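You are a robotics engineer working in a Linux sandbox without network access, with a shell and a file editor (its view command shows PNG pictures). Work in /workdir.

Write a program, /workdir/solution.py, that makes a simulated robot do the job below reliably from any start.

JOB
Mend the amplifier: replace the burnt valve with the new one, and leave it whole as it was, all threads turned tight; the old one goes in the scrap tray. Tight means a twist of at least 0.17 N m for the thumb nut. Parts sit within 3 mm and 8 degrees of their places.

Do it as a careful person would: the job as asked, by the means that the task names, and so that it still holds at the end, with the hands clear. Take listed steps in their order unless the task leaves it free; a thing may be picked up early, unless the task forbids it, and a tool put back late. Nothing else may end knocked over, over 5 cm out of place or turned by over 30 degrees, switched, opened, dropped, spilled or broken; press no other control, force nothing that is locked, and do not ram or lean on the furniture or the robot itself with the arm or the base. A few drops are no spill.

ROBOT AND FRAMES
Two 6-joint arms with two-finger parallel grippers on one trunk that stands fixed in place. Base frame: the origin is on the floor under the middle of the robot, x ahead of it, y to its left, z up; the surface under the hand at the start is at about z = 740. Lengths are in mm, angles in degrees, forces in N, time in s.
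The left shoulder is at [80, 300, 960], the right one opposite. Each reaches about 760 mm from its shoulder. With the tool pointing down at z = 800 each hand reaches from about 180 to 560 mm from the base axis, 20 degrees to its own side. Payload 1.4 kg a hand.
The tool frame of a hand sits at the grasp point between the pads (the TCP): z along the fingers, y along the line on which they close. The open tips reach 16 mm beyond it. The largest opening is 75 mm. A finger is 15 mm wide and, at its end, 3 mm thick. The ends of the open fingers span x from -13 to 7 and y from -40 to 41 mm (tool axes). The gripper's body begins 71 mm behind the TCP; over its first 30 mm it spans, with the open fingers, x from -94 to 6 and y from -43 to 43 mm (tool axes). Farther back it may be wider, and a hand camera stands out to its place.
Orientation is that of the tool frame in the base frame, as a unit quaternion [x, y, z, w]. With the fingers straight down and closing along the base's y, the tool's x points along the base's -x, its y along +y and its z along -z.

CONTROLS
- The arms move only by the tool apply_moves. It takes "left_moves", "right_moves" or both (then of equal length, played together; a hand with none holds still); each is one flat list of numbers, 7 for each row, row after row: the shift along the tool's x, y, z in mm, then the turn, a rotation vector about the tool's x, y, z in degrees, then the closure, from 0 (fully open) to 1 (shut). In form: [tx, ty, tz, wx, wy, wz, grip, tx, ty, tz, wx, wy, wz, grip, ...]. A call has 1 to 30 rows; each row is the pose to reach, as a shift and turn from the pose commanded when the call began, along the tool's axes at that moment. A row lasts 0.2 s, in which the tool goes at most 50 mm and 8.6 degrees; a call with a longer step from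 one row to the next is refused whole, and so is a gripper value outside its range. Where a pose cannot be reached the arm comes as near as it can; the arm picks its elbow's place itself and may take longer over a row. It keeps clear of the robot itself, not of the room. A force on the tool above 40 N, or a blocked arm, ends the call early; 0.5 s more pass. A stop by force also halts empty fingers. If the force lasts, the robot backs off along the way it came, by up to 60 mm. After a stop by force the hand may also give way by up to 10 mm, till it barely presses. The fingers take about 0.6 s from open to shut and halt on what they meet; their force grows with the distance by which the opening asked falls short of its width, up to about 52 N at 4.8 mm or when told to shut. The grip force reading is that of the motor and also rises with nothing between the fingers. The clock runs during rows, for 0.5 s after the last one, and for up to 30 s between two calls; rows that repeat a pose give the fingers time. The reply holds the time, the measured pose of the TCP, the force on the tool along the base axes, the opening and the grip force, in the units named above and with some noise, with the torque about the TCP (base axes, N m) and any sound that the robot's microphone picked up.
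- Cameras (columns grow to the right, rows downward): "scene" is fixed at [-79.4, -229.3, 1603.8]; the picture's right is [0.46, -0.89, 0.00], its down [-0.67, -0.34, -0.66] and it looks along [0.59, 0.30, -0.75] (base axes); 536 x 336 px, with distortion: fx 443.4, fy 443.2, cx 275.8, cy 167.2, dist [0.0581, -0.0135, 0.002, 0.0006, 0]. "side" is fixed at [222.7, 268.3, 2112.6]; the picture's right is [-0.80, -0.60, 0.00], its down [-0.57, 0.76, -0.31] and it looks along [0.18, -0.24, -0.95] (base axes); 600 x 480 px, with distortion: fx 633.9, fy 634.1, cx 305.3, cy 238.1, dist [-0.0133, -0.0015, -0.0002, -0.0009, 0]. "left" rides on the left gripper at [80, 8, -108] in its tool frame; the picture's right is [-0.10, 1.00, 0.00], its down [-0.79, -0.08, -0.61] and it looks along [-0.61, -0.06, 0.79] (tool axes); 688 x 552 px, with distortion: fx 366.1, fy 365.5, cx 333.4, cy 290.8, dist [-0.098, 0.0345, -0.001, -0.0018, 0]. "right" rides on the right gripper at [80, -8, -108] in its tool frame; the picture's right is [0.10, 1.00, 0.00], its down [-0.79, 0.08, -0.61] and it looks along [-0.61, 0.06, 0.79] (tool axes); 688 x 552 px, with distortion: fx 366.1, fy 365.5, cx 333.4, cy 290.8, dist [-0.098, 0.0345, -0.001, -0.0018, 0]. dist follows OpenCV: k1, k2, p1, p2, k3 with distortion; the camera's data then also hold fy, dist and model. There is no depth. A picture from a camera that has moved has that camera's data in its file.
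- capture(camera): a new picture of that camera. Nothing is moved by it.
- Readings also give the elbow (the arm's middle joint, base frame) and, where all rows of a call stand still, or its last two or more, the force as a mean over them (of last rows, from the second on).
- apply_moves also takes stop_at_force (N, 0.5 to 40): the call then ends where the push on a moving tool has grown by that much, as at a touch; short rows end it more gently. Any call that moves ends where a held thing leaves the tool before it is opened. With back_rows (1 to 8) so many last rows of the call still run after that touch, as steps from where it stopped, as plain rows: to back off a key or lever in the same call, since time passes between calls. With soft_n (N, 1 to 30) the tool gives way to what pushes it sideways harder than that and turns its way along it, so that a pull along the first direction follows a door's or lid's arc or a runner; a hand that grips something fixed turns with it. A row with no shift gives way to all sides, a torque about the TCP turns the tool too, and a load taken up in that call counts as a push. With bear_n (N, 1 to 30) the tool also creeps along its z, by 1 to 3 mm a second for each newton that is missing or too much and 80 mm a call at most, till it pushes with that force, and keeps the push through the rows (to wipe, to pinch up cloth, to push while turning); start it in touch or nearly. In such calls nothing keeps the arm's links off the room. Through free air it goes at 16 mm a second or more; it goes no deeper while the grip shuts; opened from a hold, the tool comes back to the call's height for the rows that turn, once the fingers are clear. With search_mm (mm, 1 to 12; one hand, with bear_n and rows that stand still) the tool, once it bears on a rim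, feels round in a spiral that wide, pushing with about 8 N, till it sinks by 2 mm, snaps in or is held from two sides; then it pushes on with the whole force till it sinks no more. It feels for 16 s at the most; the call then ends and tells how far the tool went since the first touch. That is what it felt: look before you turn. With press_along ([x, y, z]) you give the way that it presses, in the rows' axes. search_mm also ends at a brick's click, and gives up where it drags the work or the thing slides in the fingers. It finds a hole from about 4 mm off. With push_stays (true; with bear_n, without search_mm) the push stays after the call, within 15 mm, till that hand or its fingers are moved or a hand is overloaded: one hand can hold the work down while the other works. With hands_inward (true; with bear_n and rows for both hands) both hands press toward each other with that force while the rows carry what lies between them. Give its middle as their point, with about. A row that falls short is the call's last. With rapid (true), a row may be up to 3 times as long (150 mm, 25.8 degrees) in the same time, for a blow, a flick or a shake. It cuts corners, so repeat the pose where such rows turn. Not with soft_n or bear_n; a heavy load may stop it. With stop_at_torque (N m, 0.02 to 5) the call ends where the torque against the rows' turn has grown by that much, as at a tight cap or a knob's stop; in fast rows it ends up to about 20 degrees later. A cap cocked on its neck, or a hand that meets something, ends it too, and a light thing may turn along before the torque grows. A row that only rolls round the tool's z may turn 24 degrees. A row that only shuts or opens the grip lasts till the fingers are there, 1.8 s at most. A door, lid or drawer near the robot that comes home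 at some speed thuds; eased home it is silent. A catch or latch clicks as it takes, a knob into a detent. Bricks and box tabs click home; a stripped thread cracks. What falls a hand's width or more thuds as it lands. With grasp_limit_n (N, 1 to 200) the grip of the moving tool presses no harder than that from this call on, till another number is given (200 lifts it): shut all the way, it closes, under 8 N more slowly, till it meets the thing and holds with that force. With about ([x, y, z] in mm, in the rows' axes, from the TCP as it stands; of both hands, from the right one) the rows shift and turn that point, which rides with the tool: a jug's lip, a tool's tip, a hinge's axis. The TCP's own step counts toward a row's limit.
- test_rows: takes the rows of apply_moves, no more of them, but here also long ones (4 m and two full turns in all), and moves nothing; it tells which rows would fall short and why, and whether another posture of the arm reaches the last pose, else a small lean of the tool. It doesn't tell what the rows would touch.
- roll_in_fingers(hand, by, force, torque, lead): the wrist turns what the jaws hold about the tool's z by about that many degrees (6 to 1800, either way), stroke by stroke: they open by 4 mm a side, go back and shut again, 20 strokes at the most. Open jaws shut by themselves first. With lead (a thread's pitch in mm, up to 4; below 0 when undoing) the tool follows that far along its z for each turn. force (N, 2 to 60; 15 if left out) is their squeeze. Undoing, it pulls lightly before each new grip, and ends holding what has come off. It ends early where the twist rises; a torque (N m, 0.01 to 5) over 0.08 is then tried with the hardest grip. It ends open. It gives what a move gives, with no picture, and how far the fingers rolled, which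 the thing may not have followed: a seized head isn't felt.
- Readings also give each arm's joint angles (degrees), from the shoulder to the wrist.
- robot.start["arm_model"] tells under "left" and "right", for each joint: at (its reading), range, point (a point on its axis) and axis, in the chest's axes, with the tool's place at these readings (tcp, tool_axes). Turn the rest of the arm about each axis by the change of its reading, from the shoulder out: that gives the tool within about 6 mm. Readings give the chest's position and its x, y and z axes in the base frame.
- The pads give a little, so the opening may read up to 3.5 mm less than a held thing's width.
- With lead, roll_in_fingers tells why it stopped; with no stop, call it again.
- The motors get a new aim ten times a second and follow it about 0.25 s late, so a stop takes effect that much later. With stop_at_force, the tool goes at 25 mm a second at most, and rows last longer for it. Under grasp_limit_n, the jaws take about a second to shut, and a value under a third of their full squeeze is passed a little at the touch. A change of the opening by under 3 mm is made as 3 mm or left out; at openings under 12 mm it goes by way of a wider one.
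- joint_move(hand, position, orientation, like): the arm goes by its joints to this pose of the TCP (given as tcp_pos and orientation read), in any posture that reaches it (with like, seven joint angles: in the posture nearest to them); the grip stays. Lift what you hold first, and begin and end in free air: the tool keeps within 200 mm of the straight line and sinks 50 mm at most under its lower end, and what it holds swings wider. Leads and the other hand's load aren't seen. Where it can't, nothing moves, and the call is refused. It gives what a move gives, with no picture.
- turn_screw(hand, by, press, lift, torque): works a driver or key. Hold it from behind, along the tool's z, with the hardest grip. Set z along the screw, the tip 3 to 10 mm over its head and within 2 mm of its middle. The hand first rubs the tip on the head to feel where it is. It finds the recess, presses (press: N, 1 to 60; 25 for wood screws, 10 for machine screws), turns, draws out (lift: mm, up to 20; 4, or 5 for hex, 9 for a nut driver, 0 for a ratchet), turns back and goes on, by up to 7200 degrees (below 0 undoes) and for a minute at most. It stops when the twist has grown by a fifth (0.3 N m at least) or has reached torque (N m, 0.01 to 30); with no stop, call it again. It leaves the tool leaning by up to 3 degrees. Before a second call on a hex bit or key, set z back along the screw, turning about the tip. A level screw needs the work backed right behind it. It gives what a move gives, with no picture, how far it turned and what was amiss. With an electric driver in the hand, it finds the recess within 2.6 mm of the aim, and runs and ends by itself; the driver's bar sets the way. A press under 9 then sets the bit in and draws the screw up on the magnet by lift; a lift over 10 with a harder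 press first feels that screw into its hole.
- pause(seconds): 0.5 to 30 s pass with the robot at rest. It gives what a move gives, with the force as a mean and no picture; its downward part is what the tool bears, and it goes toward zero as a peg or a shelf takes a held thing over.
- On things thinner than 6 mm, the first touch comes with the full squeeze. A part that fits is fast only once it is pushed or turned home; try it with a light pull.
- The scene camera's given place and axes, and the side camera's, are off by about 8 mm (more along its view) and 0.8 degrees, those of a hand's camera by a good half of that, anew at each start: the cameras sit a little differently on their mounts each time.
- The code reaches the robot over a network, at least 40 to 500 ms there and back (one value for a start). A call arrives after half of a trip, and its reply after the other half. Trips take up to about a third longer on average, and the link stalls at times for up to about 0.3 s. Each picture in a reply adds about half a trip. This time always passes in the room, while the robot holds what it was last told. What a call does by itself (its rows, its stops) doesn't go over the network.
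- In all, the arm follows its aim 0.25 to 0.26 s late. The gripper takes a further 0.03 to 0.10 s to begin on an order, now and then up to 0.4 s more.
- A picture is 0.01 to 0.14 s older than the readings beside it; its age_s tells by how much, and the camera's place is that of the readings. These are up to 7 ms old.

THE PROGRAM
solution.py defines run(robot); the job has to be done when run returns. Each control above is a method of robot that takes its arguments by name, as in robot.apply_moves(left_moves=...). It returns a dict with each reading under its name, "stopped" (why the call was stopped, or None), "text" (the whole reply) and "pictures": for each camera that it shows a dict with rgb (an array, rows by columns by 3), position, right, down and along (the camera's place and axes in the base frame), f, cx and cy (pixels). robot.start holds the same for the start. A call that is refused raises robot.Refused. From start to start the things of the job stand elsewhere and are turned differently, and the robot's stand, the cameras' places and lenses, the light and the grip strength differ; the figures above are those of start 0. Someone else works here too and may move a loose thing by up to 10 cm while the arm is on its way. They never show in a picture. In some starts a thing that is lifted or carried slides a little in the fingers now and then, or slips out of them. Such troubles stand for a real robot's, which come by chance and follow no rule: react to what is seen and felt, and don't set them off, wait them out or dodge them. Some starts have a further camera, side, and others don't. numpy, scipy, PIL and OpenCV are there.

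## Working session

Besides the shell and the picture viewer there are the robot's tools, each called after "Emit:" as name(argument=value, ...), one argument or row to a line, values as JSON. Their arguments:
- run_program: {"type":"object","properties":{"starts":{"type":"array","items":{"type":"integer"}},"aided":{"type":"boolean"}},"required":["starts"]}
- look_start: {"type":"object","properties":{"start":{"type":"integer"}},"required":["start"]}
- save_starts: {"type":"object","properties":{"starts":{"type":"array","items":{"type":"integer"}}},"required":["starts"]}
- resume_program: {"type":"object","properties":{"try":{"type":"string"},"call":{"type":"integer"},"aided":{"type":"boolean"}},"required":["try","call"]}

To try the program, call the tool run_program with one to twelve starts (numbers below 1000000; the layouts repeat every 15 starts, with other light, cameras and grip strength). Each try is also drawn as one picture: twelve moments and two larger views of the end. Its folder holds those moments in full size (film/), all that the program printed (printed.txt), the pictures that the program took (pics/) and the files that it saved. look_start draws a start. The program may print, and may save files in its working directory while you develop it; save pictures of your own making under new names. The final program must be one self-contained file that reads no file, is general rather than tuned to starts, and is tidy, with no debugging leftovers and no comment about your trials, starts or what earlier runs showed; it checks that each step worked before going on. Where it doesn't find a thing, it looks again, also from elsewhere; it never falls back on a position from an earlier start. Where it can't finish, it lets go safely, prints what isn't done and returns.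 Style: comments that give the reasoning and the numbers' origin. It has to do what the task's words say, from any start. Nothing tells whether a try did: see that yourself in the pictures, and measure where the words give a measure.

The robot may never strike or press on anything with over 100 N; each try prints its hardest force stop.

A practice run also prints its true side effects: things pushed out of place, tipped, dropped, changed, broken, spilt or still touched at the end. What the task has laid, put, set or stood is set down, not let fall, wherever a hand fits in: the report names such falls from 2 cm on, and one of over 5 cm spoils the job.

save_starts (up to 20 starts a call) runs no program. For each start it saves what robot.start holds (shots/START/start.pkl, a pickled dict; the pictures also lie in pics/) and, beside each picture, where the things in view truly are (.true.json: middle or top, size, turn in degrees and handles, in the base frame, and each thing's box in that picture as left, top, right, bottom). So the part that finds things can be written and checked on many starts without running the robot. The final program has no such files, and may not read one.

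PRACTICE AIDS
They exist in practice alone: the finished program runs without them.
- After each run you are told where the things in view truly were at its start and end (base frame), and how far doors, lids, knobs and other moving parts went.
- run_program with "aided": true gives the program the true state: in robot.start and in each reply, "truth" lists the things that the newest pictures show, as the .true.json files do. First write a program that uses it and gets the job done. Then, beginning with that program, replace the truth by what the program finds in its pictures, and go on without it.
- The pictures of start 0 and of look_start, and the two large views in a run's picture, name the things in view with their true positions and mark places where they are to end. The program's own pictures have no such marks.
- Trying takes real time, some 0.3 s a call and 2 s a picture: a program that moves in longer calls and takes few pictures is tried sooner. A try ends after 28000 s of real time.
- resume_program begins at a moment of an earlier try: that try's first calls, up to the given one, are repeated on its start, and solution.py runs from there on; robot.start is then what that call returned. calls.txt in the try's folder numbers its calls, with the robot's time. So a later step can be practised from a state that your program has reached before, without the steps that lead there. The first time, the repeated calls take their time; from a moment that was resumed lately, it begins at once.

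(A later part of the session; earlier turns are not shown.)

```bash
cd /workdir && ls -la && wc -l src/*.py dev/*.py build.py && cat build.py
```

```text
total 168
drwxr-xr-x 10 agent agent   4096 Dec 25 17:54 .
drwxr-xr-x 22 root  root    4096 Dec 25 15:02 ..
-rw-r--r--  1 agent agent   1554 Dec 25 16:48 build.py
drwxr-xr-x  3 agent agent   4096 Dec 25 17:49 dev
drwxr-xr-x  3 agent agent   4096 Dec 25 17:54 off
drwxr-xr-x  2 agent agent   4096 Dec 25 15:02 pics
drwxr-xr-x 44 agent agent   4096 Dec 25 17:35 runs
drwxr-xr-x 17 agent agent   4096 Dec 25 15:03 shots
-rw-r--r--  1 agent agent 116651 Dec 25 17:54 solution.py
drwxr-xr-x  2 agent agent   4096 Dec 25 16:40 src
drwxr-xr-x  3 agent agent   4096 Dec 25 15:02 start0
drwxr-xr-x  2 agent agent   4096 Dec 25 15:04 v
   169 src/10_geometry.py
   313 src/20_vision.py
   332 src/30_arm.py
   114 src/40_parts.py
   597 src/50_job.py
   256 src/55_valves.py
   228 src/60_nuts.py
    74 src/80_steps.py
    13 src/90_run.py
    38 dev/ba.py
   114 dev/base.py
    14 dev/col.py
    29 dev/ev.py
    33 dev/exp.py
    12 dev/f1.py
    23 dev/kin0.py
    19 dev/lay.py
    15 dev/m1.py
    12 dev/m2.py
    14 dev/m3.py
    17 dev/m4.py
     7 dev/m5.py
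    50 dev/meas.py
     7 dev/model0.py
    17 dev/mont.py
   177 dev/old_60.py
    23 dev/ortho.py
    23 dev/p1.py
    19 dev/p2.py
    13 dev/p3.py
    22 dev/p4.py
    16 dev/pic.py
    14 dev/plot.py
    11 dev/q1.py
    13 dev/s1.py
    25 dev/s2.py
  2242 dev/sol.py
     9 dev/st.py
    12 dev/summ.py
     7 dev/t1.py
     9 dev/t10.py
    10 dev/t11.py
     6 dev/t12.py
    17 dev/t13.py
    15 dev/t14.py
    13 dev/t2.py
     8 dev/t3.py
    21 dev/t4.py
    12 dev/t5.py
    27 dev/t6.py
    10 dev/t7.py
    44 dev/t8.py
     5 dev/t9.py
   147 dev/track.py
    32 dev/vis.py
   146 dev/wrap.py
    15 dev/zz.py
    19 build.py
  5699 total
"""build.py [RUN K [LAST]] -> dev solution.py (restoring RUN's state before step K; RUN '-' = none); build.py final ; build.py off RUN K -> offline replay in /workdir/off"""
import sys,glob,ast,os,shutil,pickle
src=''.join(open(f).read() for f in sorted(glob.glob('/workdir/src/*.py')))
a=sys.argv[1:]
def dev(rep,k,last=99): return src+(open('/workdir/dev/exp.py').read() if os.environ.get('EXP') else '')+open('/workdir/dev/wrap.py').read().replace('REPLAY',repr(rep)).replace('UPTO',repr(k)).replace('LAST',str(last))
if a[:1]==['final']:
    lines=src.split('\n');drop=set()
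    for n in ast.walk(ast.parse(src)):
        if isinstance(n,ast.Expr) and isinstance(n.value,ast.Call) and getattr(n.value.func,'id','') in('LOG','SHOW'): drop|=set(range(n.lineno-1,n.end_lineno))
    out='\n'.join(l for i,l in enumerate(lines) if i not in drop);ast.parse(out);assert 'TRUTH' not in out and 'TRUE(' not in out
    open('/workdir/solution.py','w').write(out)
elif a[:1]==['off']:
    shutil.rmtree('/workdir/off',ignore_errors=True);os.makedirs('/workdir/off');os.chdir('/workdir/off')
    open('off.py','w').write(dev(a[1],a[2] if a[2:] else 0));import runpy;runpy.run_path('off.py')['run'](None)
else:
    rep=a[0] if a and a[0]!='-' else None
    open('/workdir/solution.py','w').write(dev(rep,a[1] if a else 0,int(a[2]) if a[2:] else 99))
    for r,k in zip(rep.split(','),a[1].split(',')*20) if rep else []: print('resume',r,'call',pickle.load(open('/workdir/runs/%s/state_%s.pkl'%(r,k),'rb'))['n'])
open('/workdir/dev/sol.py','w').write(dev(None,0))
```

```bash
cd /workdir && cat src/10_geometry.py src/20_vision.py
```

```text
"""Replace the amplifier's burnt valve.  Lengths in mm, angles in degrees, forces in N."""
from functools import partial

import cv2
import numpy as np
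from numpy.linalg import inv, norm
from scipy.spatial.transform import Rotation

TABLE = 740.0
UP = np.array([0.0, 0.0, 1.0])


class Trouble(Exception):
    """A step did not work out; missing is a thing that wasn't where it should be."""

    def __init__(self, what, missing=None):
        super().__init__(what)
        self.missing = missing


# ---------------------------------------------------------------- frames

def rot(x=0.0, y=0.0, z=0.0):
    """Rotation matrix of a rotation vector."""
    return cv2.Rodrigues(np.radians([float(x), float(y), float(z)]))[0]


def rotvec(R):
    return Rotation.from_matrix(R[..., :3, :3]).as_rotvec(degrees=True)


def frame(p=(0, 0, 0), R=None):
    T = np.eye(4)
    T[:3, 3] = p
    if R is not None:
        T[:3, :3] = R
    return T


def placed(x, y, yaw, z=0.0):
    return frame((x, y, z), rot(z=yaw))


def apply(T, points):
    return np.asarray(points, float) @ T[:3, :3].T + T[:3, 3]


def unit(v):
    return v / np.maximum(norm(v, axis=-1, keepdims=True), 1e-9)


def wrap(angle):
    return (angle + 180) % 360 - 180


def bearing(v):
    return float(np.degrees(np.arctan2(v[1], v[0])))


def heading(angle):
    return np.array([np.cos(np.radians(angle)), np.sin(np.radians(angle)), 0.0])


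def between(a, b):
    """Angle between two directions."""
    return float(np.degrees(np.arccos(np.clip(unit(a) @ unit(b), -1, 1))))


def motion(x, pivot):
    """Rigid motion: a turn by x[3:] about the pivot, then a shift by x[:3]."""
    R = rot(*x[3:])
    return frame(pivot - R @ pivot + x[:3], R)


def motion_of(M, pivot):
    return np.r_[apply(M, pivot) - pivot, rotvec(M)]


def raised(T, dz):
    return frame(dz * UP) @ T


def blend(T0, T1, count):
    """Poses on the straight way from T0 to T1, without T0."""
    turn = rotvec(T1 @ inv(T0))
    return [frame(T0[:3, 3] + s * (T1[:3, 3] - T0[:3, 3]), rot(*(s * turn)) @ T0[:3, :3])
            for s in np.arange(1, count + 1) / count]


def attitude(yaw, pitch, lean=0.0):
    """Tool axes.  With all three zero the fingers point down and the camera is behind them (-x);
    pitch swings the fingers forward about their closing line, lean swings them sideways."""
    return rot(z=yaw) @ rot(x=lean) @ rot(y=-pitch) @ np.diag([-1.0, 1.0, -1.0])


def tool_at(place, R, point=(0, 0, 0)):
    """The tool's pose that brings the given point of it to a place."""
    return frame(place - R @ point, R)


# ---------------------------------------------------------------- kinematics
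# The chain of robot.start["arm_model"] with the upper arm upright and the forearm level, both arms
# counted the same way round: base yaw, shoulder, elbow, wrist pitch, wrist yaw, roll.

SIDE = {"left": 1, "right": -1}
LINKS = np.array([[0, 0, 0], [20, 0, 0], [0, 0, 264], [245, 0, 60], [74, 0, 0], [0, 0, 0]], float)
AXES = (2, 1, 1, 1, 2, 0)
FLANGE = frame((166.3, 0, -44), rot(y=90))
LOW = np.array([-148, -88, -88, -88, -88, -118.0])
HIGH = np.array([148, 118, 85, 88, 88, 118.0])


def shoulder(hand):
    return np.array([60.0, 300.0 * SIDE[hand], 960.0])


def chain(hand, q):
    """Frames of the six joints and the tool, for one or many sets of joint angles."""
    q = np.radians(q)
    T = np.broadcast_to(frame(shoulder(hand)), q.shape[:-1] + (4, 4))
    frames = []
    for j, axis in enumerate(AXES):
        step = np.array(np.broadcast_to(frame(LINKS[j]), T.shape))
        a, b = (axis + 1) % 3, (axis + 2) % 3
        step[..., a, a] = step[..., b, b] = np.cos(q[..., j])
        step[..., b, a] = np.sin(q[..., j])
        step[..., a, b] = -step[..., b, a]
        T = T @ step
        frames.append(T)
    return np.stack(frames + [T @ FLANGE], -3)


def forward(hand, q):
    return chain(hand, q)[..., 6, :, :]


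def inverse(hand, T):
    """Elbow-up joint angles of one or many tool poses; NaN beyond the arm's length."""
    F = np.asarray(T) @ inv(FLANGE)
    wrist = F[..., :3, 3] - shoulder(hand)
    yaw = np.arctan2(wrist[..., 1], wrist[..., 0])
    out = np.stack([np.cos(yaw), np.sin(yaw), 0 * yaw], -1)
    across = np.stack([-np.sin(yaw), np.cos(yaw), 0 * yaw], -1)
    along = F[..., :3, 0]
    swing = np.arcsin(np.clip((along * across).sum(-1), -1, 1))
    dip = (np.arctan2(-along[..., 2], (along * out).sum(-1)) + np.pi / 2) % (2 * np.pi) - np.pi / 2
    r = (wrist * out).sum(-1) - LINKS[1, 0] - LINKS[4, 0] * np.cos(dip)
    h = wrist[..., 2] + LINKS[4, 0] * np.sin(dip)
    a, b, d = norm(LINKS[2]), norm(LINKS[3]), np.hypot(r, h)
    with np.errstate(invalid="ignore"):
        upper = np.pi / 2 - np.arctan2(h, r) - np.arccos((a * a + d * d - b * b) / (2 * a * d))
        elbow = np.arcsin((a * a + b * b - d * d) / (2 * a * b)) + np.arctan2(LINKS[3, 2], LINKS[3, 0])
    normal = out * np.sin(dip)[..., None] + UP * np.cos(dip)[..., None]
    roll = np.arctan2((F[..., :3, 1] * normal).sum(-1), (F[..., :3, 2] * normal).sum(-1))
    return np.degrees(np.stack([yaw, upper, elbow, dip - upper - elbow, swing, roll], -1))


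def slack(q):
    """Degrees left to the nearest joint limit.  The elbow is straight at -76 degrees; from -62 on
    small corrections of the tool would need large ones of the joints, so that counts as a limit."""
    left = np.minimum(np.minimum(q - LOW, HIGH - q).min(-1), q[..., 2] + 62)
    return np.nan_to_num(left, nan=-99.0)


def tool_slopes(hand, q, point=(0, 0, 0)):
    """Columns: shift of a point of the tool and the tool's turn, for one degree of each joint."""
    F = chain(hand, q)
    axes = F[np.arange(6), :3, AXES]
    return np.c_[np.radians(np.cross(axes, apply(F[6], point) - F[:6, :3, 3])), axes].T

# ---------------------------------------------------------------- edge fitting
# Things are modelled as boxes and cylinders.  Their visible edges are projected into a picture and
# moved till they lie on colour steps of the expected kind.

# Typical RGB of each material's top and side faces; only the ratios between them are used.
COLOURS = {
    "table": ((160, 108, 62), (160, 108, 62)), "red": ((100, 48, 48), (85, 42, 32)),
    "dark": ((60, 56, 54), (44, 36, 32)), "cream": ((165, 145, 110), (165, 145, 110)),
    "brass": ((160, 122, 45), (105, 68, 20)), "steel": ((170, 160, 150), (110, 95, 85)),
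    "slot": ((28, 20, 18), (28, 20, 18)), "white": ((190, 180, 165), (150, 135, 120)),
    "ply": ((190, 150, 90), (125, 90, 45)), "hole": ((100, 70, 35), (100, 70, 35)),
    "glass": ((110, 92, 76), (110, 92, 76)),
    "black": ((45, 41, 39), (45, 41, 39)), "bore": ((60, 40, 12), (60, 40, 12)),
    "milk": ((170, 160, 145), (170, 160, 145)),
}


def features(rgb):
    """Log brightness, red over green, green over blue: their steps don't depend on light or cast."""
    r, g, b = np.moveaxis(np.log(np.asarray(rgb, np.float32) + 12), -1, 0)
    return np.stack([0.3 * (r + g), 1.6 * (r - g), 1.2 * (g - b)], -1)


def face_steps():
    """The step of the features across an edge between any two faces.  Cameras blur hue more than
    brightness, so only half of the change in hue shows at the edge itself."""
    faces = np.reshape(list(COLOURS.values()), (-1, 3)).astype(float)
    middle, change = (faces[:, None] + faces) / 2, faces[:, None] - faces
    light = change @ (0.3, 0.59, 0.11)
    change = light[..., None] + 0.5 * (change - light[..., None])
    return 5 * (features(middle + change / 10) - features(middle - change / 10))


FACE_STEPS = face_steps()
FACE_INDEX = {name: 2 * i for i, name in enumerate(COLOURS)}


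class View:
    """A picture with its camera; pose is the camera's frame (right, down, along)."""

    def __init__(self, picture):
        self.rgb = picture["rgb"]
        self.height, self.width = self.rgb.shape[:2]
        self.K = np.array([[picture["f"], 0, picture["cx"]],
                           [0, picture.get("fy", picture["f"]), picture["cy"]], [0, 0, 1]])
        self.dist = np.array(picture.get("dist", np.zeros(5)), float)
        u, _, v = np.linalg.svd(np.c_[picture["right"], picture["down"], picture["along"]])
        self.pose = frame(picture["position"], u @ v)
        self.hidden = np.zeros((self.height, self.width), np.uint8)
        self.smooth = cv2.GaussianBlur(self.rgb.astype(np.float32), (0, 0), 0.7)
        self.features = features(self.smooth)
        self.slopes = {}

    @property
    def eye(self):
        return self.pose[:3, 3]

    def project(self, points):
        c = apply(inv(self.pose), points)
        x, y = np.moveaxis(c[..., :2] / np.maximum(c[..., 2:], 1e-3), -1, 0)
        k1, k2, p1, p2, k3 = self.dist
        r = np.minimum(x * x + y * y, 2.2)    # the lens polynomial only holds inside the picture
        g = 1 + r * (k1 + r * (k2 + r * k3))
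        u = x * g + 2 * p1 * x * y + p2 * (r + 2 * x * x)
        v = y * g + p1 * (r + 2 * y * y) + 2 * p2 * x * y
        return np.stack([self.K[0, 0] * u + self.K[0, 2], self.K[1, 1] * v + self.K[1, 2]], -1)

    def rays(self, pixels):
        n = cv2.undistortPointsIter(np.reshape(pixels, (-1, 1, 2)).astype(float), self.K, self.dist,
                                    None, None, (cv2.TERM_CRITERIA_COUNT, 20, 0)).reshape(-1, 2)
        return unit(np.c_[n, np.ones(len(n))] @ self.pose[:3, :3].T)

    def at_height(self, pixels, z):
        d = self.rays(pixels)
        return self.eye + d * ((z - self.eye[2]) / np.minimum(d[:, 2:], -1e-3))

    def sample(self, image, pixels, outside=0):
        p = np.atleast_3d(pixels).astype(np.float32) if pixels.ndim == 3 else pixels[None].astype(np.float32)
        how = cv2.INTER_NEAREST if image.dtype == np.uint8 else cv2.INTER_LINEAR
        got = cv2.remap(image, p[..., 0], p[..., 1], how, borderValue=outside)
        return got if pixels.ndim == 3 else got[0]

    def shows(self, pixels):
        """Which pixels are inside the picture and not covered by the hand."""
        return self.sample(self.hidden, pixels, 1) == 0

    def slope_table(self, blur):
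        """Direction of the colour gradient at each pixel, blurred and flattened, with an empty border."""
        if not self.slopes:
            soft = cv2.GaussianBlur(self.features, (0, 0), 1.0)
            g = np.concatenate([cv2.Sobel(soft, cv2.CV_32F, 1, 0), cv2.Sobel(soft, cv2.CV_32F, 0, 1)], 2) / 8
            g /= np.sqrt((g * g).sum(2, keepdims=True) + 0.035 ** 2)    # wood grain stays below 0.035
            g[self.hidden > 0] = 0
            self.slopes[0] = g
        if blur not in self.slopes:
            soft = cv2.GaussianBlur(self.slopes[0], (0, 0), blur)
            self.slopes[blur] = np.pad(soft, ((1, 1), (1, 1), (0, 0))).reshape(-1, 6)
        return self.slopes[blur]

    def edge_score(self, pixels, expected, blur):
        """How well each set of pixels lies on gradients like the expected ones."""
        u, v = np.moveaxis(np.clip(pixels + 1.5, 0, (self.width + 1, self.height + 1)).astype(np.int32), -1, 0)
        return np.einsum("zpk,pk->z", self.slope_table(blur).take(v * (self.width + 2) + u, 0), expected)


class Body:
    """A rigid thing.  Solids are (material, box) with box = (x0, x1, y0, y1, z0, z1) or (material,
    cylinder) with cylinder = (x, y, radius, z0, z1).  Material None only hides what lies behind."""

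    def __init__(self, solids, pose=None, step=3.0):
        self.solids, self.step = solids, step
        self.pose = np.eye(4) if pose is None else pose
        parts = [part for k, (material, size) in enumerate(solids) if material for part in self.rims(k, size)]
        self.fixed_edges = parts

    def rims(self, k, size):
        if len(size) == 5:
            x, y, r, z0, z1 = size
            a = np.linspace(0, 2 * np.pi, max(10, int(9 * r / self.step)), endpoint=False)
            for z in (z0, z1) if z1 - z0 > 1 else (z1,):
                yield k, np.c_[x + r * np.cos(a), y + r * np.sin(a), z + 0 * a], np.c_[-np.sin(a), np.cos(a), 0 * a]
            return
        spans = np.reshape(size, (3, 2))
        faces = [s if s[1] - s[0] > 1 else s[1:] for s in spans]
        for a, (lo, hi) in enumerate(spans):
            if hi - lo > 5:
                t = np.linspace(lo + 2.5, hi - 2.5, max(1, int((hi - lo - 2) / self.step)))
                for u in faces[(a + 1) % 3]:
                    for v in faces[(a + 2) % 3]:
                        yield k, np.roll(np.c_[t, u + 0 * t, v + 0 * t], a, 1), np.tile(np.eye(3)[a], (len(t), 1))

    def edges(self, eye):
        """Points, directions, solids and radii of curvature of all edges, with the cylinders'
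        outlines as seen from the eye."""
        ex, ey, _ = apply(inv(self.pose), eye)
        parts = [(*part, 0) for part in self.fixed_edges]
        for k, (material, size) in enumerate(self.solids):
            if material and len(size) == 5 and size[4] - size[3] > 4:
                x, y, r, z0, z1 = size
                z = np.arange(z0 + 1.5, z1 - 1, 0.7 * self.step)
                half = np.degrees(np.arccos(r / max(np.hypot(ex - x, ey - y), r)))
                for angle in bearing((ex - x, ey - y)) + np.array([-half, half]):
                    parts.append((k, (x, y, 0) + r * heading(angle) + z[:, None] * UP, np.tile(UP, (len(z), 1)), r))
        solid, points, directions, radius = zip(*parts)
        counts = [len(p) for p in points]
        return (apply(self.pose, np.vstack(points)), np.vstack(directions) @ self.pose[:3, :3].T,
                np.repeat(solid, counts), np.repeat(radius, counts))

    def intercept(self, eye, rays, depth, face):
        """Shorten depth, and note the face, where a ray meets this body first."""
        o, d = apply(inv(self.pose), eye), rays @ self.pose[:3, :3]
        d = np.where(np.abs(d) < 1e-9, 1e-9, d)
        for material, size in self.solids:
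            if len(size) == 6:
                t = np.sort((np.reshape(size, (3, 2)) - o[:, None]) / d[:, :, None], 2)
                enter, leave, cap = t[:, :, 0].max(1), t[:, :, 1].min(1), t[:, 2, 0]
            else:
                c = o[:2] - size[:2]
                a, b = (d[:, :2] ** 2).sum(1), d[:, :2] @ c
                root = np.sqrt(np.maximum(b * b - a * (c @ c - size[2] ** 2), 0))
                cap, end = np.sort((np.array(size[3:]) - o[2]) / d[:, 2:], 1).T
                enter, leave = np.maximum((-b - root) / a, cap), np.minimum((-b + root) / a, end)
            hit = (enter < leave) & (enter > 0) & (enter < depth)
            depth[hit] = enter[hit]
            face[hit] = FACE_INDEX[material] + (cap < enter)[hit] if material else -1


def cast(bodies, eye, rays):
    """Distance to, and face index of, what each ray meets first; the table if nothing else."""
    depth = np.where(rays[:, 2] < -0.02, (TABLE - eye[2]) / np.minimum(rays[:, 2], -0.02), 5000.0)
    face = np.zeros(len(rays), int)
    for body in bodies:
        body.intercept(eye, rays, depth, face)
    return depth, face


class Outline:
    """The visible edge points of some bodies, with the normal and the colour step of each.
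    aloft: what lies behind them need not be the table, it may as well be pale or dark."""

    def __init__(self, view, bodies, others=(), border=0, aloft=False):
        found = [body.edges(view.eye) for body in bodies]
        points, tangents, solid, radius = (np.concatenate(part) for part in zip(*found))
        body = np.concatenate([np.full(len(part[0]), i) for i, part in enumerate(found)])
        rays, distance = unit(points - view.eye), norm(points - view.eye, axis=1)
        across = np.cross(rays, tangents)
        aside = unit(across) * 1.5 / view.K[0, 0]
        (t1, f1), (t2, f2) = (cast([*bodies, *others], view.eye, unit(rays + s * aside)) for s in (1, -1))
        step = FACE_STEPS[f1, f2]
        pixels = view.project(points)
        # A ray that passes just inside a round outline meets the surface well before that outline.
        inside = 1.5 * distance / view.K[0, 0]
        nearer = 1.5 + 3 * inside + np.sqrt(2 * radius * inside) / np.maximum(norm(across, axis=1), 0.25)
        keep = ((np.abs(np.minimum(t1, t2) - distance) < nearer)
                & (f1 >= 0) & (f2 >= 0) & (norm(step, axis=1) > 0.05) & (norm(across, axis=1) > 0.25)
                & (rays @ view.pose[:3, 2] > 0.4) & (pixels > 3 - border).all(1)
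                & (pixels < np.array([view.width, view.height]) - 4 + border).all(1))
        self.points, self.steps, pixels = points[keep], unit(step[keep]), pixels[keep]
        self.body, self.solid = body[keep], solid[keep]
        self.rivals = []
        for face in (FACE_INDEX["white"], FACE_INDEX["black"]) if aloft else ():
            rival = FACE_STEPS[np.where(f1, f1, face), np.where(f2, f2, face)][keep]
            self.rivals.append(unit(rival) * (norm(rival, axis=1, keepdims=True) > 0.2))
        along = unit(view.project(self.points + 0.2 * tangents[keep]) - pixels)
        self.normals = along[:, ::-1] * (-1, 1)
        side = view.project(self.points + 0.2 * unit(across[keep])) - pixels
        self.normals *= np.sign((side * self.normals).sum(1))[:, None]

    def gradients(self):
        return (self.normals[:, :, None] * self.steps[:, None, :]).reshape(-1, 6).astype(np.float32)


def pixel_jacobian(view, points, pivot):
    here = view.project(points)
    return np.stack([view.project(apply(motion(d, pivot), points)) - here for d in 0.02 * np.eye(6)], -1) / 0.02


def rough_guesses(view, outline, spread, pivot):
    """The few best of some thousand random motions, narrowed down on ever sharper gradients."""
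    rng = np.random.default_rng(0)
    some = rng.permutation(len(outline.points))[:260]
    pixels, expected = view.project(outline.points[some]), outline.gradients()[some]
    J = pixel_jacobian(view, outline.points[some], pivot) @ spread
    across = np.einsum("pi,pik->pk", outline.normals[some], J)
    metric = across.T @ across / len(across)    # z @ metric @ z: mean square shift of the edges in pixels
    size = spread.shape[1]
    guesses = rng.normal(size=(2400, size)) * rng.choice([0.5, 1, 1, 1], (2400, 1))
    for blur, reach, keep in ((4, 4, 40), (4, 2.5, 30), (2, 1.5, 20), (2, 1, 12), (1, 0.6, 4)):
        moved = pixels + (guesses @ J.reshape(-1, size).T).reshape(len(guesses), -1, 2)
        ranked = guesses[np.argsort(-view.edge_score(moved, expected, blur))[:600]]
        best = []
        while len(ranked) and len(best) < keep:
            best.append(ranked[0])
            d = ranked - ranked[0]
            ranked = ranked[((d @ metric) * d).sum(1) > max(1.3 * reach, 2.5) ** 2]
        jitter = np.linalg.cholesky(inv(metric / reach ** 2 + 4 * np.eye(size)))
        guesses = np.vstack([best, np.repeat(best, 35, 0) + rng.normal(size=(35 * len(best), size)) @ jitter.T])
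    return best


def edge_candidates(view, pixels, outline, reach):
    """Along each normal: where the picture's edges lie (pixels) and how like the expected step they are."""
    t = np.arange(-reach - 1, reach + 1.01, 0.5)
    line = pixels[:, None] + t[None, :, None] * outline.normals[:, None]
    along = 1.2 * (outline.normals[:, ::-1] * (-1, 1))[:, None]
    colour, plain = (sum(view.sample(image, line + s * along) for s in (-1, 0, 1)) / 3
                     for image in (view.features, view.smooth))
    seen = view.shows(line).all(1) & view.shows(line[:, [0, -1]] + 2 * along).all(1)
    step = (colour[:, 2:] - colour[:, :-2])[:, 1:-1]
    size = norm(step, axis=2) + 1e-6
    cosine = np.einsum("ptk,rpk->rpt", step, [outline.steps, *outline.rivals]).max(0) / size
    likeness = np.clip(cosine, 0, 1) ** 2 * np.minimum(size / 0.06, 1)
    # The place comes from the plain values, as the logarithm would pull it to the dark side.
    slope = norm(plain[:, 2:] - plain[:, :-2], axis=2)
    a, b, c = slope[:, :-2], slope[:, 1:-1], slope[:, 2:]
    peak = (b > a) & (b >= c) & (size > 0.018) & seen[:, None]
    place = t[2:-2] + 0.25 * peak * (a - c) / np.minimum(a - 2 * b + c, -1e-6)
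    return place, peak * likeness * np.sqrt(b / (b.max(1, keepdims=True) + 1e-6)), seen


class Fit:
    """Robust least squares for the motion spread @ z (z of unit variance) of an outline."""

    # Edges are found to half a pixel, but some eight neighbouring points share each error.
    VARIANCE = 0.5 ** 2 * 8

    def __init__(self, view, outline, spread, pivot, z, reaches):
        rows = np.arange(len(outline.points))
        for reach in reaches:
            points = apply(motion(spread @ z, pivot), outline.points)
            place, likeness, self.seen = edge_candidates(view, view.project(points), outline, reach)
            full = np.einsum("pi,pik->pk", outline.normals, pixel_jacobian(view, points, pivot))
            J, dz = full @ spread, np.zeros(len(z))
            for width in np.maximum(reach * np.array([0.5, 0.35, 0.25, 0.2, 0.2]), 0.6):
                weights = likeness / (1 + ((place - (J @ dz)[:, None]) / width) ** 2) ** 2
                pick = weights.argmax(1)
                self.weights, target = weights[rows, pick], place[rows, pick]
                A = J.T * self.weights / self.VARIANCE
                dz = np.linalg.solve(A @ J + np.eye(len(z)), A @ target - z)
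            z = z + dz
        self.z, self.outline, self.residuals = z, outline, target - J @ dz
        self.information = (full.T * self.weights) @ full / self.VARIANCE
        self.motion = motion(spread @ z, pivot)
        moved = view.project(apply(self.motion, outline.points)) - view.project(outline.points)
        self.shift = float(np.sqrt(np.mean((moved * outline.normals).sum(1) ** 2)))    # of the edges, in pixels
        self.support = float(self.weights.sum())
        self.quality = self.support / max(int(self.seen.sum()), 12)


def fit(view, bodies, spread, pivot, others=(), aloft=False):
    """The motion that lays the bodies on the picture, or None if they are out of view.
    spread: six deviations (shift, turn about the pivot) or a root of their covariance."""
    spread = np.diag(spread) if np.ndim(spread) == 1 else spread
    spread, pivot = spread[:, spread.any(0)].astype(float), np.array(pivot, float)
    outline = Outline(view, bodies, others, 30, aloft)
    if len(outline.points) < 8:
        return None
    guesses = rough_guesses(view, outline, spread, pivot) + [np.zeros(spread.shape[1])]
    best = max((Fit(view, outline, spread, pivot, z, (5, 2.5)) for z in guesses),
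               key=lambda f: f.support - 0.5 * f.z @ f.z)
    # What is visible, and where cylinders have their outline, has changed with the motion.
    before = [body.pose for body in bodies]
    for body in bodies:
        body.pose = best.motion @ body.pose
    outline = Outline(view, bodies, others, 0, aloft)
    for body, pose in zip(bodies, before):
        body.pose = pose
    if len(outline.points) < 8:
        return None
    outline.points = apply(inv(best.motion), outline.points)
    return Fit(view, outline, spread, pivot, best.z, (3, 2))
```

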